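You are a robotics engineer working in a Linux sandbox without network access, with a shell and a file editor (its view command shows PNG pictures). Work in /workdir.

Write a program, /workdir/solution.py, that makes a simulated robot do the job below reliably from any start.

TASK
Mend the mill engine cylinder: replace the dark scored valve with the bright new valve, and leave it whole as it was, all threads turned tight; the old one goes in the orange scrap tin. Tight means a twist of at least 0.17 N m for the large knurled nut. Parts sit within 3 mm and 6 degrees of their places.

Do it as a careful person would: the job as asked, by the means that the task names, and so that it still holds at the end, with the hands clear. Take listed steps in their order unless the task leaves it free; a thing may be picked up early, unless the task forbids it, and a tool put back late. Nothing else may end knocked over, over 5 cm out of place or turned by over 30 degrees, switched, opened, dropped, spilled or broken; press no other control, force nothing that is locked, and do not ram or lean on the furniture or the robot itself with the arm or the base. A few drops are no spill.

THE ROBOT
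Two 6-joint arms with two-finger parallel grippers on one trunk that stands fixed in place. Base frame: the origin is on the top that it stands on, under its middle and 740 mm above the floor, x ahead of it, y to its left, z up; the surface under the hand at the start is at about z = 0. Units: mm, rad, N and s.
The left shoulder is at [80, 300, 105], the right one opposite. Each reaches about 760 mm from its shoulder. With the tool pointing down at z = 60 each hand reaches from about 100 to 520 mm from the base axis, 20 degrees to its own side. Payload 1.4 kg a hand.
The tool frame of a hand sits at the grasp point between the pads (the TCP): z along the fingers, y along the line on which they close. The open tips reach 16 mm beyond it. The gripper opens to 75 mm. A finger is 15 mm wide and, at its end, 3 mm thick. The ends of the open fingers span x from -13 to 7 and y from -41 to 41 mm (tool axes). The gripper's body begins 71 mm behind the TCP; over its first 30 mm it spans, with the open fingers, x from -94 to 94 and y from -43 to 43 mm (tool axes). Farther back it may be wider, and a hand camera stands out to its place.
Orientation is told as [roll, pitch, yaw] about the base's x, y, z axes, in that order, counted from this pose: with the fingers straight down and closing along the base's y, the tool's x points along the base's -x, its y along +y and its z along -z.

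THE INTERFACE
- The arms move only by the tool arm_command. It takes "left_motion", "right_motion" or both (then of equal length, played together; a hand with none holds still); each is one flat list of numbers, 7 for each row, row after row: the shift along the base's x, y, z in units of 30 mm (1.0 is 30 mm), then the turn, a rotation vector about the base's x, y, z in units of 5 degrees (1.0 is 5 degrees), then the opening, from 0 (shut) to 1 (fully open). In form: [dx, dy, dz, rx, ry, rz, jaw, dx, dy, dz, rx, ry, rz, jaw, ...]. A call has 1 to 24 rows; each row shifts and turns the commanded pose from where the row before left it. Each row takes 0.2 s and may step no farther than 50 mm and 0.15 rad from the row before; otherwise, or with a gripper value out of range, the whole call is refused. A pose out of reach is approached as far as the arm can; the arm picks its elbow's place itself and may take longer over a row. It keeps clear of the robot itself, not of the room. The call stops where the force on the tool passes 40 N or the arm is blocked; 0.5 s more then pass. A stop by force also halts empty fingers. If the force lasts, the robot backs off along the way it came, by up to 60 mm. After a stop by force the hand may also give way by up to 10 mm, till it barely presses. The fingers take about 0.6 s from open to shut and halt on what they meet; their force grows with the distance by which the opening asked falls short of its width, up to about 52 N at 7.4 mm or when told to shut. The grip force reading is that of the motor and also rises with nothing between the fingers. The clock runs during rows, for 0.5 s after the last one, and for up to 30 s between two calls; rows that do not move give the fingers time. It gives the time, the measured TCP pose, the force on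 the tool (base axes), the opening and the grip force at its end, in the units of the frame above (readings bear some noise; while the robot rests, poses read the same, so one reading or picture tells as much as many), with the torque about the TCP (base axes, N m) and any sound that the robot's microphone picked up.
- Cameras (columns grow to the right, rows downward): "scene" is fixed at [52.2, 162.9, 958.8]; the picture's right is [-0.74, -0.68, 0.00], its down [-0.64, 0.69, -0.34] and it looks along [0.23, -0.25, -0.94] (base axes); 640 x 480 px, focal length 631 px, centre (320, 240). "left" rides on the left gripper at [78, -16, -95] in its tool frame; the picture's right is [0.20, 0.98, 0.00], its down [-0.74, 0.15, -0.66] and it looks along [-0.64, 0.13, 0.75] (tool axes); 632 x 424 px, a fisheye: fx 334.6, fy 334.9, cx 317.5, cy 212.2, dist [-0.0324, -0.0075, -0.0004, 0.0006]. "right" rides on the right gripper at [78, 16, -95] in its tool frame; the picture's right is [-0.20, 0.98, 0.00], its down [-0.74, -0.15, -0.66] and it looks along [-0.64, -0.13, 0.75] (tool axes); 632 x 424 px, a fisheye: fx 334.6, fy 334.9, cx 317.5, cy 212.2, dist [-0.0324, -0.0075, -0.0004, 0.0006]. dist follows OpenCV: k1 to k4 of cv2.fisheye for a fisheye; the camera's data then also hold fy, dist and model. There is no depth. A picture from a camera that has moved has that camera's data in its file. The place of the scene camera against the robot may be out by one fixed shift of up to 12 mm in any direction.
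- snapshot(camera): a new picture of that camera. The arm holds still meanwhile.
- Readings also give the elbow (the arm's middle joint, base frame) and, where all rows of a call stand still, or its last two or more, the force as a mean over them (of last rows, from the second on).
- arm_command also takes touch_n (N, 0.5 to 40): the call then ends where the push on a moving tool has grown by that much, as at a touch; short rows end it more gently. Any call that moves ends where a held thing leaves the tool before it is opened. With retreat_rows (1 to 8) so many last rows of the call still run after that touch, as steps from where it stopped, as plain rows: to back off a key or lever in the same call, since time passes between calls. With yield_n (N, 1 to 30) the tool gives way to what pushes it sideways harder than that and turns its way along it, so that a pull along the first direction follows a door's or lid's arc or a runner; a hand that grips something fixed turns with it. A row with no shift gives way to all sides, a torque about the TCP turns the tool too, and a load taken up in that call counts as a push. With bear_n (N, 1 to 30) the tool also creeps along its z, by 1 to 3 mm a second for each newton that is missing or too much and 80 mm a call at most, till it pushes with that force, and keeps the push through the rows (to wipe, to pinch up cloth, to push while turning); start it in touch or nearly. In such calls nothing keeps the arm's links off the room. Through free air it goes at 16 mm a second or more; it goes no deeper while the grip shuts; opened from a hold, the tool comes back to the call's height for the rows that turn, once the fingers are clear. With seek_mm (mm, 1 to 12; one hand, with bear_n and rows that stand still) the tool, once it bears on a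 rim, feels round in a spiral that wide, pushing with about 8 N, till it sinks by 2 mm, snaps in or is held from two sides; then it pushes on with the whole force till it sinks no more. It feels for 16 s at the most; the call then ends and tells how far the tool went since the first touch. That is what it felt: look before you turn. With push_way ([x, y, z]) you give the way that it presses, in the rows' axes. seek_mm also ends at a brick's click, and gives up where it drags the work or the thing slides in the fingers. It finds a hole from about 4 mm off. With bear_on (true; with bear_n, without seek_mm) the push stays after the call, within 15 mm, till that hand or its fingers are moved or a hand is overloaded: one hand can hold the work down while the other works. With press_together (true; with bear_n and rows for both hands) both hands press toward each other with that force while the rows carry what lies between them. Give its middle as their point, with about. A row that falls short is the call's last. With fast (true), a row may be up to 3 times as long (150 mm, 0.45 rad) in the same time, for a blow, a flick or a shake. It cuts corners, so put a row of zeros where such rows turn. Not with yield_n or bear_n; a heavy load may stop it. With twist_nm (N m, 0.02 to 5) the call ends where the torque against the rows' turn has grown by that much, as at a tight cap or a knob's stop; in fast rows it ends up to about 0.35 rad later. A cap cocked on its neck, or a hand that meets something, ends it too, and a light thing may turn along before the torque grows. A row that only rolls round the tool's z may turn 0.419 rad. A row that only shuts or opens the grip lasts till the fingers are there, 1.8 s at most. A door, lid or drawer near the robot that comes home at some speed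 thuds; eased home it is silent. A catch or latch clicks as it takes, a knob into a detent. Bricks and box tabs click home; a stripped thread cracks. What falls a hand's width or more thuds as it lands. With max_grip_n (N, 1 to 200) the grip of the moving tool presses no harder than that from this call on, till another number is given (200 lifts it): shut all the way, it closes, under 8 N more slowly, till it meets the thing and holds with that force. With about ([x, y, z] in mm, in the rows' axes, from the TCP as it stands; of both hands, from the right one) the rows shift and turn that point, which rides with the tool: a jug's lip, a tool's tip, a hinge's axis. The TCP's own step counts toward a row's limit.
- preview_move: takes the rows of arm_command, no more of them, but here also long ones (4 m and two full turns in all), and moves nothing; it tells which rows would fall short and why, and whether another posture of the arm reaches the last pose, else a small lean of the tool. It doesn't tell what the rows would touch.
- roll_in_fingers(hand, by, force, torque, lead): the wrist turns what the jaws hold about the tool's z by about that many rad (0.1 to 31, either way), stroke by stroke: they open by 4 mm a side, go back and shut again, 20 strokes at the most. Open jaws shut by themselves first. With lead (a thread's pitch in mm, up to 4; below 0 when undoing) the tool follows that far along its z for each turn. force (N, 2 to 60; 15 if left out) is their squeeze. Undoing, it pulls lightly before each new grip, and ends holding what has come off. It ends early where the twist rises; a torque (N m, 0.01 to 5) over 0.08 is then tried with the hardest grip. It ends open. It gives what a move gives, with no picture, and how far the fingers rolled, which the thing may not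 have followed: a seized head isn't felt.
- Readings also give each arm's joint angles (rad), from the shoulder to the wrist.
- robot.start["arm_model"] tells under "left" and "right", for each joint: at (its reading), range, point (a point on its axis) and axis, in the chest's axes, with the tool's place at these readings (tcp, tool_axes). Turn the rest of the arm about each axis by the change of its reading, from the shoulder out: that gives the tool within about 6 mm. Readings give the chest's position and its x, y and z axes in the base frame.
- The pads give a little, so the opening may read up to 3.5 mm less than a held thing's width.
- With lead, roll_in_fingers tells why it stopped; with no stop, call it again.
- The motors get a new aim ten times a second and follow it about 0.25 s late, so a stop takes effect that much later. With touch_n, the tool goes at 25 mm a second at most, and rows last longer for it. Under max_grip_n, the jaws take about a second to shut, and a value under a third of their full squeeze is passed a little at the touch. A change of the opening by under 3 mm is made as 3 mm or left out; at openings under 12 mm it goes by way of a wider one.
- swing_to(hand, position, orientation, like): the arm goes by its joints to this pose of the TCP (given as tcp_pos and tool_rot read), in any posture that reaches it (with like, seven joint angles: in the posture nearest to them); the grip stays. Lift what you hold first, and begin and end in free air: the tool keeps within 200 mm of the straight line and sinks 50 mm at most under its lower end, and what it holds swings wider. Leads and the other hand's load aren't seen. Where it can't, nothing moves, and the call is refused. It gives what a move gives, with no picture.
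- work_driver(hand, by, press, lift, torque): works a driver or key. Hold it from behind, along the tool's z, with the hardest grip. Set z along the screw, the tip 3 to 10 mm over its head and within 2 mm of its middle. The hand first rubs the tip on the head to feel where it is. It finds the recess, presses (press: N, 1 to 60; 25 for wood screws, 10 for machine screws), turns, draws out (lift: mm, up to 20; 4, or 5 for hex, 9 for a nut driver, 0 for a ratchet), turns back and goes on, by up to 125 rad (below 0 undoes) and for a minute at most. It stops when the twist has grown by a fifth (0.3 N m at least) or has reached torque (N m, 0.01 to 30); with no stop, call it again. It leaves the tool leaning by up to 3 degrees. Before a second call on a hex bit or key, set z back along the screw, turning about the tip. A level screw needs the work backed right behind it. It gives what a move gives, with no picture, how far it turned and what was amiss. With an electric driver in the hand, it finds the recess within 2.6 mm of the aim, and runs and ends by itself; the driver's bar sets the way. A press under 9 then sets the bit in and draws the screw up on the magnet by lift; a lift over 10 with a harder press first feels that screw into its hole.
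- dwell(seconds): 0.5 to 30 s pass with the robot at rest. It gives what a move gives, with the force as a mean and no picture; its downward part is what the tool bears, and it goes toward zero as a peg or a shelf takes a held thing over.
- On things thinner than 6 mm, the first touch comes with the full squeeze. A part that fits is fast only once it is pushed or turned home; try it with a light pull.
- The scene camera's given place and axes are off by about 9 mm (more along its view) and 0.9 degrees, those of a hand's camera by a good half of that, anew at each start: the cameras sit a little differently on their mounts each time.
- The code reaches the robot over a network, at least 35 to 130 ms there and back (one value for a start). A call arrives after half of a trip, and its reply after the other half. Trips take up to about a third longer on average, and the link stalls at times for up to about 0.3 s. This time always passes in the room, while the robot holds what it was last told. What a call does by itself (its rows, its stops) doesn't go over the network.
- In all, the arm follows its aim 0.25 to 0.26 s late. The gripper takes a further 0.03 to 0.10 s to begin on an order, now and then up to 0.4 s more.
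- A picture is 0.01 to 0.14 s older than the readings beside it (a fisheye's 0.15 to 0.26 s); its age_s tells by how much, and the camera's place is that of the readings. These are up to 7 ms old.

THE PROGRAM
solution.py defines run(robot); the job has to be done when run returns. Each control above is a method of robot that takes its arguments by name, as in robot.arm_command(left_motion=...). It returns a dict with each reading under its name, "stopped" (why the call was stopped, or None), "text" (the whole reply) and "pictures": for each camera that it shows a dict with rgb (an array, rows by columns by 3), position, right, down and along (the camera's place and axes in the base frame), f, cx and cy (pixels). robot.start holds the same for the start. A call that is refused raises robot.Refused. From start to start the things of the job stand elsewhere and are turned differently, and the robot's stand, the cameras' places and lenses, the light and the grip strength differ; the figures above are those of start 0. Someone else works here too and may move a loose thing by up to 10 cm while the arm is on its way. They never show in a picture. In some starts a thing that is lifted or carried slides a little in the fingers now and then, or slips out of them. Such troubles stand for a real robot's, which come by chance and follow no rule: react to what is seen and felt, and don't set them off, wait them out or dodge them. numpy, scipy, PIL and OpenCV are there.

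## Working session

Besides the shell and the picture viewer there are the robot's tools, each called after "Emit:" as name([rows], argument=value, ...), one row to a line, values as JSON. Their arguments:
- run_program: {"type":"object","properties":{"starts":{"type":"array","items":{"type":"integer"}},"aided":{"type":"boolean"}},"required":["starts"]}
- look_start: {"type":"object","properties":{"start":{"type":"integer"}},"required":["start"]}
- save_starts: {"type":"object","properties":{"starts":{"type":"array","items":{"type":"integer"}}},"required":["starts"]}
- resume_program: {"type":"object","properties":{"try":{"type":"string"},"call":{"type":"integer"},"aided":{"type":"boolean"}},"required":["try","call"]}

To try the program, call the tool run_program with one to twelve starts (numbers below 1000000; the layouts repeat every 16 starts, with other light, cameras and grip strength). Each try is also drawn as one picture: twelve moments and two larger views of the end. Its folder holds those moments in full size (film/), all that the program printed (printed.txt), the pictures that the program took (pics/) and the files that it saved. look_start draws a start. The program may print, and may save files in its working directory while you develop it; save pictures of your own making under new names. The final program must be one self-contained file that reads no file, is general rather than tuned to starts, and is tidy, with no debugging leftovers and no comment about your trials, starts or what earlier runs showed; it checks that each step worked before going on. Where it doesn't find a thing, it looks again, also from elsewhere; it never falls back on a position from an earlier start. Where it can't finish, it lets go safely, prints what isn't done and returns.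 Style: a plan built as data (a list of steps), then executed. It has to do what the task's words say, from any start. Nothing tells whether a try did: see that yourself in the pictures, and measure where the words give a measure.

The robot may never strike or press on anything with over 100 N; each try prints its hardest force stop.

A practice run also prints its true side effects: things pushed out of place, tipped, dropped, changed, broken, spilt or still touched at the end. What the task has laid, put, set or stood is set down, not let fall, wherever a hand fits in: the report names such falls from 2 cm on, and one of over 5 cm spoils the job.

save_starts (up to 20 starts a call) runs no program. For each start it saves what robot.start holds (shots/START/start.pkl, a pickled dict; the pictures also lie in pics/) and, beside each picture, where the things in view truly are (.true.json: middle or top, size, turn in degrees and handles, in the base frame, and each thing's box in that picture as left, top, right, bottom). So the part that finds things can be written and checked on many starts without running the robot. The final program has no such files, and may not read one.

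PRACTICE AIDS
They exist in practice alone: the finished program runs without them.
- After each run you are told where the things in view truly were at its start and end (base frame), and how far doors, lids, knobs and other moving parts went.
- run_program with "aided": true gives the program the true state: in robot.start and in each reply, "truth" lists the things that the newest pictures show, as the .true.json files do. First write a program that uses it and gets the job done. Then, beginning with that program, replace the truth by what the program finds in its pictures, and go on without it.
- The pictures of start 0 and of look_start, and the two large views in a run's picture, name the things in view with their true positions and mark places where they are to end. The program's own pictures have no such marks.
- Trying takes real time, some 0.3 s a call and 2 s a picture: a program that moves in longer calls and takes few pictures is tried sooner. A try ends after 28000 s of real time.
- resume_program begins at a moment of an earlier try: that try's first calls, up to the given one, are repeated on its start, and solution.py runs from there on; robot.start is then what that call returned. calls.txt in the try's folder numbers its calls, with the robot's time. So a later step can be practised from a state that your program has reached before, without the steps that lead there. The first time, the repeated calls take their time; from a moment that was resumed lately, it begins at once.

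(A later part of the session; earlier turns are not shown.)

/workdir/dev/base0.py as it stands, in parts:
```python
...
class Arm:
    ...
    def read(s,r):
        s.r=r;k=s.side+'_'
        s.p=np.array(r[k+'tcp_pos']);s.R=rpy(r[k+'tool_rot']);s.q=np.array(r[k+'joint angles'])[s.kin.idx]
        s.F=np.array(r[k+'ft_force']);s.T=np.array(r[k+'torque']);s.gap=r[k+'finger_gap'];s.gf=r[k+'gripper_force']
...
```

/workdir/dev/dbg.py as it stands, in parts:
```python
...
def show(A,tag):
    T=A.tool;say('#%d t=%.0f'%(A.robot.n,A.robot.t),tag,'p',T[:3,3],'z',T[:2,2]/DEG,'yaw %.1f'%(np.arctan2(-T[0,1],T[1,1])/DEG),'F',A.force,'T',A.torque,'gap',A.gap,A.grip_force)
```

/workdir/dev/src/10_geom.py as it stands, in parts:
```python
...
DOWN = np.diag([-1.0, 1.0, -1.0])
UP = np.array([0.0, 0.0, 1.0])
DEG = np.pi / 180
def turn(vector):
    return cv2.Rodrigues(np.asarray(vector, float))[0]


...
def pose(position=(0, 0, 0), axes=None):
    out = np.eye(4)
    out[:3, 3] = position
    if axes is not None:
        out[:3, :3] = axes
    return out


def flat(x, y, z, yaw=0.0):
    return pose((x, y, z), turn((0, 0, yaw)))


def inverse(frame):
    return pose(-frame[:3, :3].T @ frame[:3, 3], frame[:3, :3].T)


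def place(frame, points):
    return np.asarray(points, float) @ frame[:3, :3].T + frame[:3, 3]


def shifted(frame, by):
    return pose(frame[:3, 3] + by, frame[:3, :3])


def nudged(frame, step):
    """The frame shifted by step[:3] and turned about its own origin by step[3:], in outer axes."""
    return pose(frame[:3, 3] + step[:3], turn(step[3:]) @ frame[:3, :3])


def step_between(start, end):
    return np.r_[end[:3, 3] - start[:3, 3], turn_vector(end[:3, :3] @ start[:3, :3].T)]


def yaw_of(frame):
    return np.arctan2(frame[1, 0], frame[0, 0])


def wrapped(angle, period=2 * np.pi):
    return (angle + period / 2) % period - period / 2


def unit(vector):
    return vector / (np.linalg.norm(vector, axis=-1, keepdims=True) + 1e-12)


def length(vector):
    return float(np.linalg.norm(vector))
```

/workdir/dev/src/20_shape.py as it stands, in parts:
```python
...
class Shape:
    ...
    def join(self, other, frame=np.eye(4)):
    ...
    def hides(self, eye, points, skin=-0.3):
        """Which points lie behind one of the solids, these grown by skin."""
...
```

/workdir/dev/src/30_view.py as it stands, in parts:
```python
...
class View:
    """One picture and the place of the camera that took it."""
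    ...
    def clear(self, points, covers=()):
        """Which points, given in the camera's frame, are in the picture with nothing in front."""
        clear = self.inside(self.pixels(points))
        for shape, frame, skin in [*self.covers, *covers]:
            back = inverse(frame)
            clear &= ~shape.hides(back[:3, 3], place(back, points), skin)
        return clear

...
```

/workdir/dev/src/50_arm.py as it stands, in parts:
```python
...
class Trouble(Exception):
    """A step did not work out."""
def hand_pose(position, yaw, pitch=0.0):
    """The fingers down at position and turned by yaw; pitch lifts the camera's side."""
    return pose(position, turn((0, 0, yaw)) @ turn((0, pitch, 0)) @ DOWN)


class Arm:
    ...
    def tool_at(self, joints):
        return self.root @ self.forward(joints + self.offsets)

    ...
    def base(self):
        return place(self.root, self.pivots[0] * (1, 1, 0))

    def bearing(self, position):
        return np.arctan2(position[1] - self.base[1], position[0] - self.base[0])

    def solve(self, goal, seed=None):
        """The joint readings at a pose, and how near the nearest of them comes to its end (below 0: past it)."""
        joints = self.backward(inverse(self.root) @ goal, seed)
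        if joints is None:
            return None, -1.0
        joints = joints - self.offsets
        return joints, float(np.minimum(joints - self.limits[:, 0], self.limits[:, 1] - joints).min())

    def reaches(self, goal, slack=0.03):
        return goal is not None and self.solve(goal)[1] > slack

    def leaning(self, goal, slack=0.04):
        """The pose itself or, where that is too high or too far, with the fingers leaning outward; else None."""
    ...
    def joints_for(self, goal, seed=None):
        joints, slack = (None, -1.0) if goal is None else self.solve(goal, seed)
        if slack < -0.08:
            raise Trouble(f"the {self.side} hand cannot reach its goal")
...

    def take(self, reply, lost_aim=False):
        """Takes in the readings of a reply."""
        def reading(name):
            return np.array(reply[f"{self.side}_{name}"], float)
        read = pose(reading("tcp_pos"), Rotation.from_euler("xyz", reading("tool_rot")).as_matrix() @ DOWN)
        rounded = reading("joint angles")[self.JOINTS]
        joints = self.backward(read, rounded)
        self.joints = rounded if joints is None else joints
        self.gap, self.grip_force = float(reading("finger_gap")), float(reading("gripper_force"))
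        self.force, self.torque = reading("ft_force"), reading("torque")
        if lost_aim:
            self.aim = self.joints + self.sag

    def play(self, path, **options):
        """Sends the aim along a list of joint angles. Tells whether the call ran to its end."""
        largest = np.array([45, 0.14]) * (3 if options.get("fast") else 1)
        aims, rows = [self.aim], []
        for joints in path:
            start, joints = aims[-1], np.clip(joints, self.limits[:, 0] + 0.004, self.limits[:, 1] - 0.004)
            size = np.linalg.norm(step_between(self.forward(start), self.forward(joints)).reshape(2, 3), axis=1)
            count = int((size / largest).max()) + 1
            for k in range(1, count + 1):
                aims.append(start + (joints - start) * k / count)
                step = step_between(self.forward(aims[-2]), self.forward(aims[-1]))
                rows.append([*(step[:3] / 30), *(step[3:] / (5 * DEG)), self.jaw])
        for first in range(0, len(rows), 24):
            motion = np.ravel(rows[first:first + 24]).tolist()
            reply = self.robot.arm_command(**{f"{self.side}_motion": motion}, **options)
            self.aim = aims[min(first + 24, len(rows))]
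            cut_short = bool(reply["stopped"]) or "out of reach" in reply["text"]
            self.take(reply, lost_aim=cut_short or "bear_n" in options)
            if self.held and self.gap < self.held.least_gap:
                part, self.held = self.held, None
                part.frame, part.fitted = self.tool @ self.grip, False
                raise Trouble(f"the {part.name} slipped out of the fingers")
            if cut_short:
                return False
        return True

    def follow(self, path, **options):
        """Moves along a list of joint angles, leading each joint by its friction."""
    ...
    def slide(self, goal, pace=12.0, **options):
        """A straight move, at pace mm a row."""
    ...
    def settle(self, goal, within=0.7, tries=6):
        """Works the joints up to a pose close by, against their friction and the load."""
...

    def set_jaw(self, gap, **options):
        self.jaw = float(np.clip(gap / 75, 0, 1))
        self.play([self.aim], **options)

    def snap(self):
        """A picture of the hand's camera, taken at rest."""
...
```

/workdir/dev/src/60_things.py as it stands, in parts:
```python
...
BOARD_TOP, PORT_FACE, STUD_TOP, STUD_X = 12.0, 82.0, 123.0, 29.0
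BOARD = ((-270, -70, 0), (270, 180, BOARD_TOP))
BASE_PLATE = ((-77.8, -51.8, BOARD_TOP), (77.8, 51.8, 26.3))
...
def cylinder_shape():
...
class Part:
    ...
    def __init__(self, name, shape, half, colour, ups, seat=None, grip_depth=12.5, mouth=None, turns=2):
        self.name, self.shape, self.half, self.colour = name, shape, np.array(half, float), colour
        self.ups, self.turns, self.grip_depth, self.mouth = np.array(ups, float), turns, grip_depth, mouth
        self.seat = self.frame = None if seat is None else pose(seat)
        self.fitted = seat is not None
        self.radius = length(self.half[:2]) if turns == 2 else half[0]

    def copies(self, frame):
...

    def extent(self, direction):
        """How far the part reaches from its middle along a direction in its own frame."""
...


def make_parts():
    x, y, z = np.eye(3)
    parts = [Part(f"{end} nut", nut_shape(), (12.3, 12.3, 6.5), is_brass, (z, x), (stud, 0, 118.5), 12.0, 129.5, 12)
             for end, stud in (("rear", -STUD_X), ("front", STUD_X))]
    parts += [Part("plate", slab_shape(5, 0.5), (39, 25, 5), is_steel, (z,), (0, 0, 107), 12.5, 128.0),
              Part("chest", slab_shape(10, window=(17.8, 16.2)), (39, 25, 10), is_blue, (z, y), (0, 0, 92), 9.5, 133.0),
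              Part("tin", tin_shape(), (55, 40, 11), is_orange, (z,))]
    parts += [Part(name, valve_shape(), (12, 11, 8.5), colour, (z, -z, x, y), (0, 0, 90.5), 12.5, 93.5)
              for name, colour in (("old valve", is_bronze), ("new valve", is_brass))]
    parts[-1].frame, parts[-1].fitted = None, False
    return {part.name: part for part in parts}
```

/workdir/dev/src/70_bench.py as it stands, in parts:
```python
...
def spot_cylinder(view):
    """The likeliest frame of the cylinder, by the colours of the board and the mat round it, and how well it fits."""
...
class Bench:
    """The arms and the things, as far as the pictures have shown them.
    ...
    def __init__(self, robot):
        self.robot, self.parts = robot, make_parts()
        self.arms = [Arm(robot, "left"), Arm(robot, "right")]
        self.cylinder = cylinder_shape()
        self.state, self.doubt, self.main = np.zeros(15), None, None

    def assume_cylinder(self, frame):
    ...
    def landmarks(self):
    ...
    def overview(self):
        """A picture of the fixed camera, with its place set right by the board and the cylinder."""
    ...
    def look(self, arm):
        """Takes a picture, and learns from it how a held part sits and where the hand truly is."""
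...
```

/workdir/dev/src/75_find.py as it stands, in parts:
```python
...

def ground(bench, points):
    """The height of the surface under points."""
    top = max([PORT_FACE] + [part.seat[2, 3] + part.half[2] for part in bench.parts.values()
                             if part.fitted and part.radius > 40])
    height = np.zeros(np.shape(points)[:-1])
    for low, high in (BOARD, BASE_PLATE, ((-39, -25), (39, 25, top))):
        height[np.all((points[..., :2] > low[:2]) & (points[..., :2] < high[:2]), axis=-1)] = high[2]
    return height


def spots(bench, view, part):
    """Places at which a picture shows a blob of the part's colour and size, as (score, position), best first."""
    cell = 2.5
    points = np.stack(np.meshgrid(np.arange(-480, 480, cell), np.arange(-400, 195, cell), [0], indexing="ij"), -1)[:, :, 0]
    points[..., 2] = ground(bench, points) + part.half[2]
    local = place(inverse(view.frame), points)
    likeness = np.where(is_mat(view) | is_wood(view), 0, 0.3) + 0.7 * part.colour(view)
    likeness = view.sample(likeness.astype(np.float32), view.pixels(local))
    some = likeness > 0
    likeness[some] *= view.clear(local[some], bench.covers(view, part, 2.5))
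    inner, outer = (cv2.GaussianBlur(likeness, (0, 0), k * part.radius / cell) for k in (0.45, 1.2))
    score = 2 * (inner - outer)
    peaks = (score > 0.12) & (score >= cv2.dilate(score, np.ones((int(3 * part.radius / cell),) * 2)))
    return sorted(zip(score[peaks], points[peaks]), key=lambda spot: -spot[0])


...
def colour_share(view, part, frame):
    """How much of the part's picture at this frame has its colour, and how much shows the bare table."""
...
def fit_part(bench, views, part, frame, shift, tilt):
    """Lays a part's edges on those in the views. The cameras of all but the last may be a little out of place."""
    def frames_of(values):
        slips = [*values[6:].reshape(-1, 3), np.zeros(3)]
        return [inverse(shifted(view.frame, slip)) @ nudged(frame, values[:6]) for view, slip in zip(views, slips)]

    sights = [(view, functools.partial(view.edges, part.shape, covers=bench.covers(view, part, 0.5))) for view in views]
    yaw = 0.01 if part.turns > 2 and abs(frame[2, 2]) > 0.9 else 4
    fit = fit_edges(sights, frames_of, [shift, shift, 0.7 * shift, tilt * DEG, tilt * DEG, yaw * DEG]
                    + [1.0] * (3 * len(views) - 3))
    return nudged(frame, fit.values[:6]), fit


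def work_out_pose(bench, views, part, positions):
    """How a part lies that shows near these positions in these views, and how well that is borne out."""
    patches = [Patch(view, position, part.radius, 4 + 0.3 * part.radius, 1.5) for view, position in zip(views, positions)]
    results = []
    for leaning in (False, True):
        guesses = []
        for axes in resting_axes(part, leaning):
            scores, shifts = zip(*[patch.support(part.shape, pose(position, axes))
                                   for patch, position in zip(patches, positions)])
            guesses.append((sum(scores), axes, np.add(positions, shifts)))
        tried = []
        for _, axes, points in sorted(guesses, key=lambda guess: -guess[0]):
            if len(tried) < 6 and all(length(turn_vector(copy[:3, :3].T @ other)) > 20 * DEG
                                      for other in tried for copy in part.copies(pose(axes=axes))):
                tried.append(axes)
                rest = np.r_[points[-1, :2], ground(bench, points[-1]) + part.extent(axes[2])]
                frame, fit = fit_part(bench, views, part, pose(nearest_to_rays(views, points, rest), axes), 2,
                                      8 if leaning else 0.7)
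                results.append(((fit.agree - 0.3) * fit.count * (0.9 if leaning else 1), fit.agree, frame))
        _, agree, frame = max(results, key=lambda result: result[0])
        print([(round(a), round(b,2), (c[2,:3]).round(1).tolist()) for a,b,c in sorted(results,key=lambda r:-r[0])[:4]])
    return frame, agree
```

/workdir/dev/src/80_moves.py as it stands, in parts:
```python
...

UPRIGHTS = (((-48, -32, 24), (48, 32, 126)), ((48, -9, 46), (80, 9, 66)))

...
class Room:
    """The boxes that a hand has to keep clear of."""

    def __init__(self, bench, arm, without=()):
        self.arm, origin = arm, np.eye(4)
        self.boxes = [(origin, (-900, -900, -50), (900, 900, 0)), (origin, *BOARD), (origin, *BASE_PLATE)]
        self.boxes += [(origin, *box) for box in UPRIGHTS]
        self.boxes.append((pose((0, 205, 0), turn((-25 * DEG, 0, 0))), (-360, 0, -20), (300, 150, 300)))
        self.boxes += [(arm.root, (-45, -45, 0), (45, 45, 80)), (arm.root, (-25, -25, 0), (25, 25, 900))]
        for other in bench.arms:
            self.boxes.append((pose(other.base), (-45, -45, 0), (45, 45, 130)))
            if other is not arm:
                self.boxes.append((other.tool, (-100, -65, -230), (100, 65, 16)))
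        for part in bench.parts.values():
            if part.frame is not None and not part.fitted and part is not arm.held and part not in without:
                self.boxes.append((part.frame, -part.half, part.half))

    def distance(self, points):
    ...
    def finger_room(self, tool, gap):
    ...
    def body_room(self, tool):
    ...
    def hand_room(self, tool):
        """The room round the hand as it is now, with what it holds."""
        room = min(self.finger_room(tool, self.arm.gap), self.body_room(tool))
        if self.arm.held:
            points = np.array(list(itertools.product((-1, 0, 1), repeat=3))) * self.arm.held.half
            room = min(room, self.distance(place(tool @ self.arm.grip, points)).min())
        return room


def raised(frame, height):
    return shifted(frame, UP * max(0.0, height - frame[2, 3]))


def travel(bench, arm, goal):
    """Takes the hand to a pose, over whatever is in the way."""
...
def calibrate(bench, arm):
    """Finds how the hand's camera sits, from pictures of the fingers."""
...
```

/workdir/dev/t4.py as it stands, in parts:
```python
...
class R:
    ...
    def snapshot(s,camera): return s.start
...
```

```bash
cd /workdir/dev; python - <<'E'
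s=open('src/60_things.py').read()
s=s.replace('''        self.fitted = seat is not None
        self.radius = length(self.half[:2]) if turns == 2 else half[0]
''','''        self.fitted = self.sure = seat is not None
        self.radius = length(self.half[:2]) if turns == 2 else half[0]
        self.boxes = [(-self.half, self.half)]
''')
s=s.replace('''    parts[-1].frame, parts[-1].fitted = None, False
    return {part.name: part for part in parts}
''','''    parts = {part.name: part for part in parts}
    parts["new valve"].frame, parts["new valve"].fitted, parts["new valve"].sure = None, False, False
    parts["tin"].boxes = [((-55, -40, -11), (55, 40, -7)), ((-55, -40, -11), (-49, 40, 11)), ((49, -40, -11), (55, 40, 11)),
                          ((-55, -40, -11), (55, -34, 11)), ((-55, 34, -11), (55, 40, 11))]
    return parts
''')
open('src/60_things.py','w').write(s)

s=open('src/50_arm.py').read()
s=s.replace('''            if self.held and self.gap < self.held.least_gap:
                part, self.held = self.held, None
                part.frame, part.fitted = self.tool @ self.grip, False
''','''            if self.held and self.gap < self.held.extent(self.grip[1, :3]) * 2 - 6:
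                part, self.held = self.held, None
                part.frame, part.sure = self.tool @ self.grip, False
''')
s=s.replace('''    def set_jaw(self, gap, **options):
        self.jaw = float(np.clip(gap / 75, 0, 1))
        self.play([self.aim], **options)
''','''    def set_jaw(self, gap, relax=False, **options):
        """Opens or shuts the fingers; with relax, the arm stops pushing on what it touches."""
        self.jaw = float(np.clip(gap / 75, 0, 1))
        self.play([self.joints + self.sag if relax else self.aim], **options)
''')
s=s.replace('''    def take(self, reply''','''    def lifted(self, goal, height):
        return self.leaning(shifted(goal, UP * height), 0.015)

    def take(self, reply''')
open('src/50_arm.py','w').write(s)

s=open('src/75_find.py').read()
a=s.index("def ground");b=s.index("def spots")
s=s[:a]+'''def ground(bench, points):
    """The height of the surface under points."""
    top = max([PORT_FACE] + [part.seat[2, 3] + part.half[2] for part in bench.parts.values()
                             if part.fitted and part.radius > 40])
    height = np.zeros(np.shape(points)[:-1])
    for low, high in (BOARD, BASE_PLATE, ((-39, -25), (39, 25, top))):
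        height[np.all((points[..., :2] > low[:2]) & (points[..., :2] < high[:2]), axis=-1)] = high[2]
    return height


'''+s[b:]
s=s.replace("+ [1.0] * (3 * len(views) - 3))","+ [1.5] * (3 * len(views) - 3))")
a=s.index("        _, agree, frame = max(results")
s=s[:a]+'''    _, agree, frame = max(results, key=lambda result: result[0])
    return frame, agree


def levelled(frame, within=7 * DEG):
    """The frame set flat on its nearest face, if it is nearly so."""
    axis = np.abs(frame[2, :3]).argmax()
    lean = np.cross(frame[:3, axis] * np.sign(frame[2, axis]), UP)
    if length(lean) > np.sin(within):
        return frame
    return nudged(frame, np.r_[0, 0, 0, unit(lean) * np.arcsin(length(lean))])


def nearest_copy(part, frame, like):
    return min(part.copies(frame), key=lambda copy: length(step_between(copy, like)[3:]))
'''
s=s.replace("    for leaning in (False, True):","    for leaning in (False, True) if part.radius < 20 else (False,):")
open('src/75_find.py','w').write(s)

s=open('src/80_moves.py').read()
s=s.replace("UPRIGHTS = (((-48, -32, 24), (48, 32, 126)), ((48, -9, 46), (80, 9, 66)))",
"""CYLINDER_BOXES = (((-48, -28, 24), (48, 28, PORT_FACE)), ((48, -9, 46), (80, 9, 66)),
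                  ((-32, -3, PORT_FACE), (-26, 3, STUD_TOP)), ((26, -3, PORT_FACE), (32, 3, STUD_TOP)))""")
s=s.replace("for box in UPRIGHTS]","for box in CYLINDER_BOXES]")
s=s.replace('''            if part.frame is not None and not part.fitted and part is not arm.held and part not in without:
                self.boxes.append((part.frame, -part.half, part.half))
''','''            if part.frame is not None and part is not arm.held and part is not without:
                if part.sure:
                    self.boxes += [(part.frame, *box) for box in part.boxes]
                elif part.frame[2, 3] < 50:
                    reach = np.array([part.radius, part.radius, part.half[2] + 4])
                    self.boxes.append((pose(part.frame[:3, 3]), -reach, reach))
''').replace("def __init__(self, bench, arm, without=()):","def __init__(self, bench, arm, without=None):")
s=s.replace('''def raised(frame''','''    def opening(self, tool, width):
        """The widest useful opening with which the hand can come down to a pose and grip there, or None."""
        if self.body_room(tool) < 5 or self.finger_room(tool, width) < 1.5:
            return None
        above = [self.arm.lifted(tool, height) for height in (15, 30, HOVER)]
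        if not self.arm.reaches(tool, 0.015) or any(stop is None for stop in above):
            return None
        for gap in (width + 18, width + 9):
            if all(self.finger_room(stop, gap) > 1.5 and self.body_room(stop) > 5 for stop in [tool] + above):
                return gap
        return None


def raised(frame''').replace("        return room\n\n\n    def opening","        return room\n\n    def opening")
s=s.replace("CYLINDER_BOXES = (","HOVER = 45.0\nCYLINDER_BOXES = (")
s+='''

def retire(bench, arm):
    """Takes a hand up and out of the way."""
    rest = arm.root @ hand_pose(arm.pivots[0] * (1, 1, 0) + (210, 0, 250), 0, -27 * DEG)
    if length(step_between(arm.tool, rest)[:3]) > 30:
        travel(bench, arm, rest)


def engage(bench, arm):
    """Makes an arm the working one."""
    for other in bench.arms:
        if other is not arm:
            retire(bench, other)
    if not arm.calibrated:
        calibrate(bench, arm)
        if arm is not bench.main:
            look_round(bench, arm, 70 * unit(arm.base), (0, -0.7, 0.7))


def look_round(bench, arm, above, turns):
    """Pictures of the cylinder from high up, with the hand turned this way and that."""
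    views = []
    for yaw in arm.bearing(above) + np.array(turns):
        travel(bench, arm, arm.leaning(hand_pose((*above[:2], 165), yaw)))
        views.append(bench.look(arm))
    return views
'''
open('src/80_moves.py','w').write(s)
E
cat > src/85_handling.py <<'E'


# ---------------------------------------------------------------- looking at parts


def watch(bench, arm, part, shift=3.0, tilt=1.0):
    """Takes a picture and brings the frame of a part in view up to date. Gives the frame as it was measured."""
    view = bench.look(arm)
    lies_flat = np.abs(part.frame[2, :3]).max() > 0.999
    frame, fit = fit_part(bench, [view], part, part.frame, shift, tilt if lies_flat else max(tilt, 3.0))
    if fit.agree < 0.38 or fit.count < 12 or colour_share(view, part, frame)[1] > 0.45:
        part.sure = part.fitted
        raise Trouble(f"the {part.name} is not where it should be")
    if not part.fitted:
        part.frame, part.sure = levelled(frame), True
    return frame


def viewpoints(bench, arm, part, position):
    """Poses of the hand from which its camera sees a place well, the nearest first, each with its yaw."""
    room, solid = Room(bench, arm), bench.landmarks()
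    back = unit((arm.base - position) * (1, 1, 0)) * max(0.0, length(arm.base[:2] - position[:2]) - 500)
    for height in np.array([42, 62, 90, 120]) + max(20.0, 0.6 * part.radius):
        for turned in (-45, 45, -20, 20, -70, 70, -95, 95):
            yaw = arm.bearing(position) + turned * DEG
            tool = arm.leaning(hand_pose(position + back + UP * height, yaw))
            if tool is not None and room.hand_room(tool) > 15:
                if not solid.hides((tool @ arm.mount)[:3, 3], position[None] + UP * 5, 1).any():
                    yield tool, yaw


def inspect(bench, part, position):
    """Looks for a part near a place from two sides. Gives the arm that found it there, or None."""
    arm = bench.main
    if length(arm.base[:2] - position[:2]) > 490 + part.radius:
        arm = min(bench.arms, key=lambda arm: length(arm.base[:2] - position[:2]))
    engage(bench, arm)
    if not arm.held and arm.gap < 65:
        arm.set_jaw(75)
    views, positions, yaws = [], [], []
    for _ in range(4):
        choices = (choice for choice in viewpoints(bench, arm, part, position)
                   if all(abs(choice[1] - yaw) > 60 * DEG for yaw in yaws))
        tool, yaw = next(choices, (None, None))
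        if tool is None:
            break
        travel(bench, arm, tool)
        view = bench.look(arm)
        near = [(score - length(spot - position) / 300, spot) for score, spot in spots(bench, view, part)
                if score > 0.3 and length(spot - position) < 130]
        if not near:
            return None
        spot = max(near, key=lambda choice: choice[0])[1]
        if length(spot - position) > 15 + 0.3 * part.radius:
            views, positions, yaws = [], [], []
        else:
            views, positions, yaws = views + [view], positions + [spot], yaws + [yaw]
        position = spot
        if len(views) == 2:
            break
    if not views:
        return None
    frame, agree = work_out_pose(bench, views, part, positions)
    if agree < 0.47 or max(colour_share(view, part, frame)[0] for view in views) < 0.2:
        return None
    part.frame, part.sure = levelled(nearest_copy(part, frame, frame if part.frame is None else part.frame)), True
    return arm


def leads(bench, part):
    """Places worth a close look: where the part was last, then whatever wider pictures show."""
    def best(views, least):
        found = [spot for view in views for spot in spots(bench, view, part) if spot[0] > least]
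        return [position for _, position in sorted(found, key=lambda spot: -spot[0] + length(spot[1] - last) / 900)[:3]]

    last = np.zeros(3) if part.frame is None else part.frame[:3, 3]
    if part.frame is not None:
        yield np.r_[last[:2], ground(bench, last) + part.half[2]]
    for arm in bench.arms:
        retire(bench, arm)
    yield from best([bench.overview()], 0.4)
    for arm in sorted(bench.arms, key=lambda arm: arm is not bench.main):
        engage(bench, arm)
        yield from best(look_round(bench, arm, 0.45 * arm.base, (-1.6, -0.8, 0, 0.8, 1.6))
                        + look_round(bench, arm, np.zeros(3), (1.5, 0, -1.5)), 0.4)


def locate(bench, part):
    """Finds out where a part is and how it lies."""
    part.sure = part.fitted = False
    for position in leads(bench, part):
        if inspect(bench, part, position):
            return
    raise Trouble(f"the {part.name} is nowhere to be seen")


def line_up(bench, arm, goal_of, within, part=None):
    """Looks and corrects till the hand is at the pose that goal_of gives."""
    for _ in range(5):
        if part is None or part.fitted:
            bench.look(arm)
        else:
            watch(bench, arm, part)
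        goal = goal_of()
        if goal is None:
            raise Trouble(f"the {arm.side} hand cannot reach its goal")
        miss = step_between(arm.tool, goal)
        if length(miss[:3]) < within and length(miss[3:]) < 1.5 * within * DEG:
            break
        if length(miss[:3]) > 4:
            arm.slide(goal, 6)
        arm.settle(goal, 0.7 * within, 4)
        if length(miss[:3]) < 2.5 * within:
            break


# ---------------------------------------------------------------- taking and setting down


def close_on(arm, part, width, force=200):
    arm.set_jaw(0, max_grip_n=force)
    if not -4 < arm.gap - width < 2.5:
        part.sure = part.fitted
        raise Trouble(f"the fingers did not close on the {part.name}")


def let_go(arm, spare=14):
    part, arm.held = arm.held, None
    if part:
        part.frame = arm.tool @ arm.grip
    arm.set_jaw(arm.gap + spare, relax=True)


def rise(arm, height, pace=10.0):
    arm.slide(arm.lifted(arm.tool, height), pace)


def grips(part):
    """The ways to take a part as it lies, as its frames in the tool's; those with the hand most upright come first."""
    found = []
    sides = [hand_pose((0, 0, 0), yaw) for yaw in np.arange(0, 360, 90 if part.turns == 2 else 30) * DEG]
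    for side in sides + [pose(axes=turn((way * np.pi / 2, 0, 0))) for way in (-1, 1)]:
        for pitch in np.arange(0, 360, 5) * DEG:
            axes = side[:3, :3] @ turn((0, pitch, 0))
            upright = -part.frame[2, :3] @ axes[:, 2]
            if upright > np.cos(41 * DEG) and part.extent(axes[:, 1]) < 30:
                found += [(extra - 40 * upright, pose((0, 0, part.grip_depth + extra), axes.T)) for extra in (0, 2)]
    return [grip for _, grip in sorted(found, key=lambda choice: choice[0])]


def width_of(part, grip):
    return 2 * part.extent(grip[1, :3])


def grasp(bench, arm, part, grip):
    """Takes a part with this grip and lifts it clear."""
    def goal(height=0.0):
        return arm.lifted(part.frame @ inverse(grip), height)

    engage(bench, arm)
    arm.set_jaw(Room(bench, arm, part).opening(part.frame @ inverse(grip), width_of(part, grip)) or 75)
    travel(bench, arm, goal(HOVER))
    if part.fitted:
        bench.look(arm)
    else:
        watch(bench, arm, part, 4.0)
    arm.slide(goal(1.5 * part.half[2] + 6), 8)
    line_up(bench, arm, lambda: goal(1.5 * part.half[2] + 6), 2.0, part)
    arm.slide(goal(), 5)
    line_up(bench, arm, goal, 1.0, part)
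    close_on(arm, part, width_of(part, grip))
    arm.held, arm.grip = part, inverse(arm.tool) @ part.frame
    arm.grip[1, 3] = 0
    if part.fitted:
        part.fitted = False
        draw_off(arm, part)
    else:
        rise(arm, HOVER)
    bench.look(arm)


def draw_off(arm, part):
    """Lifts the held part straight off its guide."""
    start, lift = arm.tool, part.mouth + 4 - (arm.tool @ arm.grip)[2, 3]
    for height in np.linspace(0, lift, int(np.ceil(lift / 12)) + 1)[1:]:
        arm.slide(arm.lifted(start, height), 4)
        arm.settle(arm.lifted(start, height), 1.2, 2)
    arm.slide(arm.lifted(start, lift + 12), 6)


def touch_down(arm, goal, most):
    """Lowers the hand towards goal and on, by most at the most, till something bears it. Gives its height over goal."""
    while arm.tool[2, 3] > goal[2, 3] - most:
        before = arm.tool[2, 3]
        arm.slide(shifted(goal, UP * (before - 4.5 - goal[2, 3])), 1.5)
        if before - arm.tool[2, 3] < 1.6:
            break
    return arm.tool[2, 3] - goal[2, 3]


def resting_tool(arm, part, grip, spot, axes):
    """The pose of a hand with these axes at which the part in its grip just rests on spot."""
    middle = spot + UP * part.extent((axes @ grip[:3, :3])[2])
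    return pose(middle - axes @ grip[:3, 3], axes)


def put_down(bench, arm, spot_of, axes, holder=None):
    """Sets the held part down on the point that spot_of gives, which may lie in a holder."""
    part = arm.held

    def goal(height=0.0):
        return arm.lifted(resting_tool(arm, part, arm.grip, spot_of(), axes), height)

    travel(bench, arm, goal(HOVER))
    if holder:
        watch(bench, arm, holder, 5.0)
    else:
        bench.look(arm)
    arm.slide(goal(4), 6)
    if touch_down(arm, goal(), 10) > 7:
        bench.clutter.append(spot_of())
        raise Trouble(f"something lies where the {part.name} was to go")
    let_go(arm)
    part.frame = levelled(part.frame, 50 * DEG)
    part.frame[2, 3] = spot_of()[2] + part.extent(part.frame[2, :3])
    arm.slide(arm.lifted(arm.tool, HOVER), 8)


def free_spots(bench, arms, part):
    """Points of the board and the mat with room for a part, handy for these arms, the best first."""
    points = np.array(list(itertools.product(np.arange(-250, 260, 10.0), np.arange(-190, 170, 10.0), [0])))
    points[:, 2] = ground(bench, points)
    room = Room(bench, arms[0], part)
    room.boxes = room.boxes[2:]
    score = np.minimum(room.distance(points + UP * 10) - part.radius, 42) - 0.04 * np.linalg.norm(points, axis=1)
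    from_edge = np.abs(np.maximum(np.abs(points[:, 0]) - 270, np.abs(points[:, 1] - 55) - 125))
    score += 8 * (points[:, 2] == BOARD_TOP) - 99 * (from_edge < part.radius + 8) - 99 * (points[:, 2] > BOARD_TOP)
    for arm in arms:
        away = np.linalg.norm(points[:, :2] - arm.base[:2], axis=1)
        score -= 0.12 * np.maximum(away - 320, 0) + 0.3 * np.maximum(210 - away, 0) + 99 * (away > 455)
    return points[np.argsort(-score)[:12]]


def set_aside(bench, arm):
    """Sets the held part down on a free spot, as it is held."""
    part, room = arm.held, Room(bench, arm)
    for spot in free_spots(bench, [arm], part):
        for turned in (0, 30, -30, 60, -60):
            axes = hand_pose(spot, arm.bearing((0, 0)) + turned * DEG)[:3, :3]
            axes = levelled(pose(axes=axes) @ arm.grip, 50 * DEG)[:3, :3] @ arm.grip[:3, :3].T
            if room.opening(shifted(resting_tool(arm, part, arm.grip, spot, axes), UP * 4), arm.gap):
                return put_down(bench, arm, lambda: spot, axes)
    raise Trouble(f"there is no free spot for the {part.name}")


def turns_to_go(part, up):
    """How many quarter turns a part needs to stand upright, once it has settled with up (in its own frame) on top."""
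    if abs(up[2]) < np.abs(up[:2]).max():
        return 1
    return 2 if up[2] < 0 and part.ups[:, 2].min() < 0 else 0


def relay(bench, part, receiver):
    """Moves a part to a free spot within the receiver's reach, tipping it as far towards upright as can be."""
    for arm in sorted(bench.arms, key=lambda arm: arm is not receiver):
        room, plans = Room(bench, arm, part), []
        room.boxes = [box for box in room.boxes if box is not room.other_hand]
        spot = free_spots(bench, [arm, receiver], part)[0]
        hands = [hand_pose(spot, arm.bearing(spot) + turned * DEG, pitch * DEG)[:3, :3]
                 for turned in (90, -90, 60, -60, 0) for pitch in range(-40, 41, 5)]
        for grip in grips(part):
            tool = part.frame @ inverse(grip)
            if room.opening(tool, width_of(part, grip)):
                spare = min(room.finger_room(shifted(tool, UP * 6), width_of(part, grip) + 9), room.body_room(tool), 8)
                for order, axes in enumerate(hands):
                    up = axes[2] @ grip[:3, :3]
                    off_flat = np.arccos(min(1.0, max(abs(up[2]), np.abs(up[:2]).max()))) / DEG
                    slant = (np.arccos(-tool[2, 2]) + np.arccos(-axes[2, 2])) / DEG
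                    if off_flat < 26:
                        plans.append((100 * turns_to_go(part, up) + off_flat + 0.3 * slant - 3 * spare + 0.1 * order
                                      + 2 * grip[2, 3], grip, axes))
        for _, grip, axes in sorted(plans, key=lambda plan: plan[0]):
            if room.opening(shifted(resting_tool(arm, part, grip, spot, axes), UP), width_of(part, grip)):
                grasp(bench, arm, part, grip)
                put_down(bench, arm, lambda: spot, axes)
                part.sure = False
                return
    raise Trouble(f"neither hand can take the {part.name}")


def fetch(bench, arm, part, suits):
    """Gets a part into a hand with a grip that suits, moving and turning it first if need be."""
    for other in bench.arms:
        if other.held and (other is not arm or other.held is not part or not suits(other.grip)):
            set_aside(bench, other)
    for _ in range(6):
        if arm.held:
            return
        if not part.sure:
            locate(bench, part)
        room = Room(bench, arm, part)
        room.boxes = [box for box in room.boxes if box is not room.other_hand]
        usable = [grip for grip in grips(part)
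                  if suits(grip) and room.opening(part.frame @ inverse(grip), width_of(part, grip))]
        if usable:
            grasp(bench, arm, part, min(usable, key=lambda grip: awkwardness(arm, part, grip)))
        else:
            relay(bench, part, arm)
    if not arm.held:
        raise Trouble(f"the {part.name} cannot be got into the hand")


def awkwardness(arm, part, grip):
    tool = part.frame @ inverse(grip)
    roll = arm.solve(tool)[0][5]
    return np.arccos(np.clip(-grip[2, 2], -1, 1)) / DEG + 3 * grip[2, 3] + 2 * abs(roll)
E
cat > src/90_job.py <<'E'


# ---------------------------------------------------------------- the steps

THREAD_PITCH, THREAD_LENGTH, HALF_STROKE, NUT_OPENING = 1.0, 6.0, 1.9, 42.0
RUN_DOWN_GRIP, TIGHT = 25.0, 0.32
SEARCH = ((0, 0), (0, 0), (1.2, 0), (-1.2, 0), (0, 1.2), (0, -1.2), (2.2, 0), (-2.2, 0), (0, 2.2), (0, -2.2))


def find_cylinder(bench, _):
    """Finds the cylinder, and learns how the nearer arm truly stands to it."""
    for camera in ("scene", "left", "right"):
        frame, score = spot_cylinder(View(bench.robot.snapshot(camera=camera)["pictures"][camera]))
        if score > 0.5:
            break
    else:
        for arm in bench.arms:
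            arm.follow([arm.joints + (0.35 * np.sign(arm.axes[0, 2] * -arm.pivots[0, 1]), -0.2, 0, 0, 0, 0)])
        raise Trouble("no camera shows the cylinder")
    bench.assume_cylinder(frame)
    arm = bench.main = min(bench.arms, key=lambda arm: length(arm.base))
    if not arm.calibrated:
        calibrate(bench, arm)
    travel(bench, arm, arm.leaning(hand_pose(50 * unit(arm.base) + UP * 168, arm.bearing((0, 0)))))
    view = arm.snap()
    view.frame = inverse(arm.root) @ view.frame
    frame, score = spot_cylinder(view)
    if score > 0.4:
        bench.assume_cylinder(frame)
    if min(view.agree for view in [bench.look(arm)] + look_round(bench, arm, np.zeros(3), (1.4, -1.4))) < 0.4:
        raise Trouble("the cylinder is not where it seemed to be")


def survey(bench, _):
    """Notes roughly where the tin and the new valve are, to keep clear of them."""
    views = [bench.overview(), bench.look(bench.main)]
    engage(bench, bench.main)
    views.append(bench.overview())
    for part in (bench.parts["tin"], bench.parts["new valve"]):
        found = [spot for view in views for spot in spots(bench, view, part) if spot[0] > 0.4]
        if found:
            part.frame = pose(max(found, key=lambda spot: spot[0] - length(spot[1]) / 900)[1])


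def arc(arm, centre, yaws, heights):
    """The joint path that turns the hand about an upright through centre."""
    count = int(np.ceil(abs(yaws[1] - yaws[0]) / 0.39))
    stops = zip(np.linspace(*yaws, count + 1)[1:], np.linspace(*heights, count + 1)[1:])
    return [arm.joints_for(arm.lifted(hand_pose((*centre[:2], z), yaw), 0)) for yaw, z in stops]


def stroke_ends(arm, nut):
    """The lowest and highest yaw of the hand at a nut."""
    middle = arm.bearing(nut.seat[:3, 3]) + arm.offsets[5] * arm.axes[5, 2]
    return middle - HALF_STROKE, middle + HALF_STROKE


def straddle(bench, arm, nut, height, yaw):
    """Brings the open fingers round a nut on its stud."""
    goal = hand_pose((*nut.seat[:2, 3], height), yaw)
    arm.set_jaw(NUT_OPENING)
    if length(step_between(arm.tool, goal)[:3]) > 8:
        travel(bench, arm, arm.lifted(goal, 155 - height))
        bench.look(arm)
        arm.slide(goal, 8)
    else:
        now = yaw + wrapped(np.arctan2(-arm.tool[0, 1], arm.tool[1, 1]) - arm.bearing(goal[:3, 3])) - wrapped(yaw - arm.bearing(goal[:3, 3]))
        arm.follow(arc(arm, goal[:3, 3], (now + 1e-6, yaw), (arm.tool[2, 3], height)), fast=True)
    line_up(bench, arm, lambda: goal, 1.0)


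def rises_when_pulled(arm):
    start, aim = arm.tool[2, 3], arm.aim.copy()
    arm.play([arm.joints_for(arm.lifted(arm.tool_at(aim), 9), aim)])
    if arm.tool[2, 3] - start > 3:
        return True
    arm.play([aim])
    return False


def unscrew(bench, nut):
    """Undoes a nut stroke by stroke, till it follows a light pull."""
    arm, centre = bench.main, nut.seat[:3, 3]
    low, high = stroke_ends(arm, nut)
    height, climb = centre[2] + nut.grip_depth, THREAD_PITCH * HALF_STROKE / np.pi
    straddle(bench, arm, nut, height, low)
    for _ in range(20):
        close_on(arm, nut, 2 * nut.radius)
        arm.follow(arc(arm, centre, (low, high), (height, height + climb)), fast=True)
        nut.frame = shifted(nut.seat, UP * min(nut.frame[2, 3] + climb - centre[2], THREAD_LENGTH))
        if nut.frame[2, 3] > centre[2] + THREAD_LENGTH - 1 and rises_when_pulled(arm):
            arm.held, arm.grip, nut.fitted = nut, pose((0, 0, nut.grip_depth - 1), DOWN), False
            arm.slide(arm.lifted(hand_pose((*centre[:2], 155), high), 0), 5)
            bench.look(arm)
            return
        arm.set_jaw(NUT_OPENING)
        height = min(height + 0.75 * climb, centre[2] + nut.grip_depth + 5)
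        arm.follow(arc(arm, centre, (high, low), (height, height)), fast=True)
    raise Trouble(f"the {nut.name} does not come off")


def seat_tool(arm, part, grip, height):
    """The handiest pose of the hand at which a part in this grip is over its seat, at a height."""
    frame = pose((*part.seat[:2, 3], height))
    if part.turns > 2:
        return frame @ flat(0, 0, 0, stroke_ends(arm, part)[1] - 1.2 - yaw_of(inverse(grip) @ pose(axes=DOWN))) @ inverse(grip)
    tools = [copy @ inverse(grip) for copy in part.copies(frame)]
    return min(tools, key=lambda tool: abs(wrapped(np.arctan2(-tool[0, 1], tool[1, 1]) - arm.bearing(tool[:3, 3]))))


def fits_seat(arm, part, grip):
    """Whether a grip can take a part to its seat."""
    squarely = part.turns > 2 or abs(grip[1, 1]) > 0.99
    upright = grip[2, 2] < -np.cos((6 if part.turns > 2 else 16) * DEG)
    return squarely and upright and all(arm.reaches(seat_tool(arm, part, grip, height), 0.0)
                                        for height in (part.seat[2, 3], part.mouth + 2))


def take_off(bench, part):
    """Takes a part off the cylinder and sets it aside."""
    arm = bench.main
    engage(bench, arm)
    if part.fitted and part.turns > 2:
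        unscrew(bench, part)
    elif part.fitted or not arm.held:
        fetch(bench, arm, part, lambda grip: not part.fitted or fits_seat(arm, part, grip))
    set_aside(bench, arm)
    watch(bench, arm, part, 4.0)


def in_tin(bench, part):
    tin = bench.parts["tin"]
    inner = place(inverse(tin.frame), part.frame[:3, 3])
    return tin.sure and part.sure and not part.fitted and np.all(np.abs(inner) < (42, 27, 14))


def tin_plan(bench, arm, part, grip):
    """A point of the tin's floor (in the tin's frame) and axes of the hand with which it can set a part there."""
    tin, room = bench.parts["tin"], Room(bench, arm, part)
    room.boxes = [box for box in room.boxes if box is not room.other_hand]
    for inner in ((0, 0, -7), (18, 0, -7), (-18, 0, -7)):
        spot = place(tin.frame, inner)
        for turned in (0, -30, 30, -60, 60, -90, 90):
            tool = arm.leaning(hand_pose(spot + UP * (part.half[2] + grip[2, 3] + 8), arm.bearing(spot) + turned * DEG))
            if tool is not None and tool[2, 2] < -np.cos(30 * DEG):
                if room.opening(shifted(resting_tool(arm, part, grip, spot, tool[:3, :3]), UP), width_of(part, grip)):
                    return inner, tool[:3, :3]
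    return None


def scrap(bench, part):
    """Takes a part out of the cylinder and lays it in the tin."""
    tin, arm = bench.parts["tin"], bench.main
    if not tin.sure:
        locate(bench, tin)
    if part.fitted:
        fetch(bench, arm, part, lambda grip: fits_seat(arm, part, grip))
    elif not part.sure:
        locate(bench, part)
    if arm.held or not in_tin(bench, part):
        upright = pose((0, 0, part.grip_depth), DOWN)
        arm = next((arm for arm in sorted(bench.arms, key=lambda arm: arm is not bench.main)
                    if tin_plan(bench, arm, part, upright)), None)
        if arm is None:
            raise Trouble("neither hand reaches the tin")
        fetch(bench, arm, part, lambda grip: tin_plan(bench, arm, part, grip) is not None)
        engage(bench, arm)
        inner, axes = tin_plan(bench, arm, part, arm.grip) or tin_plan(bench, arm, part, upright)
        put_down(bench, arm, lambda: place(tin.frame, inner), axes, tin)
        watch(bench, arm, part, 4.0, 3.0)
        if not in_tin(bench, part):
            raise Trouble(f"the {part.name} is not in the tin")


def insert(bench, part, rest_height):
    """Fetches a part and lowers it into or onto its guide, till it rests at rest_height."""
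    arm = bench.main
    fetch(bench, arm, part, lambda grip: fits_seat(arm, part, grip))
    engage(bench, arm)

    def goal(height, aside=(0, 0)):
        return arm.lifted(shifted(seat_tool(arm, part, arm.grip, height), (*aside, 0)), 0)

    def height():
        return (arm.tool @ arm.grip)[2, 3]

    travel(bench, arm, goal(max(part.mouth + 14, STUD_TOP + 18)))
    bench.look(arm)
    if not fits_seat(arm, part, arm.grip):
        raise Trouble(f"the {part.name} has slid in the fingers")
    for aside in SEARCH:
        arm.slide(goal(part.mouth + 2, aside), 4)
        line_up(bench, arm, lambda: goal(part.mouth + 2, aside), 0.5)
        entry = max(part.mouth - 6, rest_height)
        touch_down(arm, goal(entry, aside), 2)
        bench.look(arm)
        if height() < (part.mouth + entry) / 2:
            break
    else:
        raise Trouble(f"the {part.name} does not go in")
    while height() > rest_height + 8:
        before = height()
        arm.slide(goal(max(before - 12, rest_height + 4)), 3)
        if before - height() < 1.5:
            break
    if touch_down(arm, goal(rest_height), 6) > 4:
        raise Trouble(f"the {part.name} jams on its way down")
    let_go(arm, 17)


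def put_back(bench, part):
    """Puts a part in its place on the cylinder."""
    arm = bench.main
    insert(bench, part, part.seat[2, 3])
    arm.slide(arm.lifted(arm.tool, 25), 6)
    part.frame = nearest_copy(part, part.seat, part.frame)
    miss = step_between(part.frame, watch(bench, arm, part, 1.5, 2.5))
    if length(miss[:2]) > 2.5 or abs(miss[2]) > 2 or length(miss[3:]) > 4.5 * DEG:
        raise Trouble(f"the {part.name} does not sit right")
    part.fitted, part.frame = True, part.seat


def pull_tight(bench, arm, nut, height):
    """Turns a nut on slowly with the hardest grip. Tells whether the twist rose and held."""
    low, high = stroke_ends(arm, nut)
    yaw, holding = (low + high) / 2 + 0.7, 0
    straddle(bench, arm, nut, height, yaw)
    close_on(arm, nut, 2 * nut.radius)
    idle = arm.torque[2]
    for step in range(50):
        arm.follow(arc(arm, nut.seat[:3, 3], (yaw, yaw - 0.03), (height, height)))
        yaw -= 0.03
        holding = holding + 1 if min(arm.torque[2], arm.torque[2] - idle) > TIGHT else 0
        if holding == 3:
            break
    arm.set_jaw(NUT_OPENING, relax=True)
    return holding == 3


def screw_on(bench, nut):
    """Sets a nut on its stud, runs it down and turns it tight."""
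    arm, centre = bench.main, nut.seat[:3, 3]
    if not nut.fitted:
        insert(bench, nut, centre[2] + THREAD_LENGTH)
        nut.fitted, nut.frame = True, shifted(nut.seat, UP * THREAD_LENGTH)
    (low, high), height = stroke_ends(arm, nut), centre[2] + nut.grip_depth + 1
    straddle(bench, arm, nut, height, high)
    for _ in range(20):
        close_on(arm, nut, 2 * nut.radius, RUN_DOWN_GRIP)
        press = 2.0 if nut.frame[2, 3] > centre[2] + THREAD_LENGTH - 1.5 else 0.6
        free = arm.follow(arc(arm, centre, (high, low), (height - press + 0.6, height - press)), fast=True, twist_nm=0.14)
        nut.frame = shifted(nut.seat, UP * max(nut.frame[2, 3] - centre[2] - THREAD_PITCH * HALF_STROKE / np.pi, 0))
        if (not free or arm.torque[2] > 0.2) and pull_tight(bench, arm, nut, height):
            break
        straddle(bench, arm, nut, height, high)
    else:
        raise Trouble(f"the {nut.name} does not come tight")
    nut.frame = nut.seat
    arm.slide(arm.lifted(arm.tool, 22), 6)
    if watch(bench, arm, nut, 2.0)[2, 3] > centre[2] + 2:
        raise Trouble(f"the {nut.name} is tight before it is down")


def stand_clear(bench, _):
    for arm in bench.arms:
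        if arm.held:
            set_aside(bench, arm)
        retire(bench, arm)


# ---------------------------------------------------------------- the plan

PLAN = [
    (find_cylinder, None, "find the cylinder"),
    (survey, None, "look over the bench"),
    (take_off, "rear nut", "take off the rear nut"),
    (take_off, "front nut", "take off the front nut"),
    (take_off, "plate", "take off the plate"),
    (take_off, "chest", "take off the chest"),
    (scrap, "old valve", "lay the old valve in the tin"),
    (put_back, "new valve", "seat the new valve"),
    (put_back, "chest", "put the chest back"),
    (put_back, "plate", "put the plate back"),
    (screw_on, "rear nut", "screw the rear nut on tight"),
    (screw_on, "front nut", "screw the front nut on tight"),
    (stand_clear, None, "take the hands clear"),
]


def back_off(bench):
    """Frees the hands from whatever they were at."""
    for arm in bench.arms:
        if not arm.held and arm.gap < 60:
            let_go(arm, 18)
        if bench.main and Room(bench, arm).hand_room(arm.tool) < 12:
            rise(arm, 30, 5)


def carry_out(bench, step, part_name, tries=6):
    """Runs a step, again after a mishap. Tells whether it worked."""
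    for attempt in range(tries):
        try:
            if attempt:
                back_off(bench)
            step(bench, bench.parts.get(part_name))
            return True
        except (Trouble, bench.robot.Refused) as trouble:
            print(f"{step.__name__}: {trouble}")
    return False


def run(robot):
    bench = Bench(robot)
    for index, (step, part_name, _) in enumerate(PLAN):
        if not carry_out(bench, step, part_name):
            if bench.main:
                carry_out(bench, stand_clear, None, 3)
            print("Not done: " + "; ".join(words for _, _, words in PLAN[index:-1]))
            return
    print("The cylinder is mended.")
E
python - <<'E'
s=open('/workdir/dev/src/80_moves.py').read()
s=s.replace('''                self.boxes.append((other.tool, (-100, -65, -230), (100, 65, 16)))
''','''                self.other_hand = (other.tool, (-100, -65, -230), (100, 65, 16))
                self.boxes.append(self.other_hand)
        self.boxes += [(pose(spot), (-20, -20, 0), (20, 20, 25)) for spot in bench.clutter]
''')
open('/workdir/dev/src/80_moves.py','w').write(s)
s=open('/workdir/dev/src/70_bench.py').read()
s=s.replace("        self.cylinder = cylinder_shape()\n","        self.cylinder, self.clutter = cylinder_shape(), []\n")
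open('/workdir/dev/src/70_bench.py','w').write(s)
E
```

```text
(no output)
```

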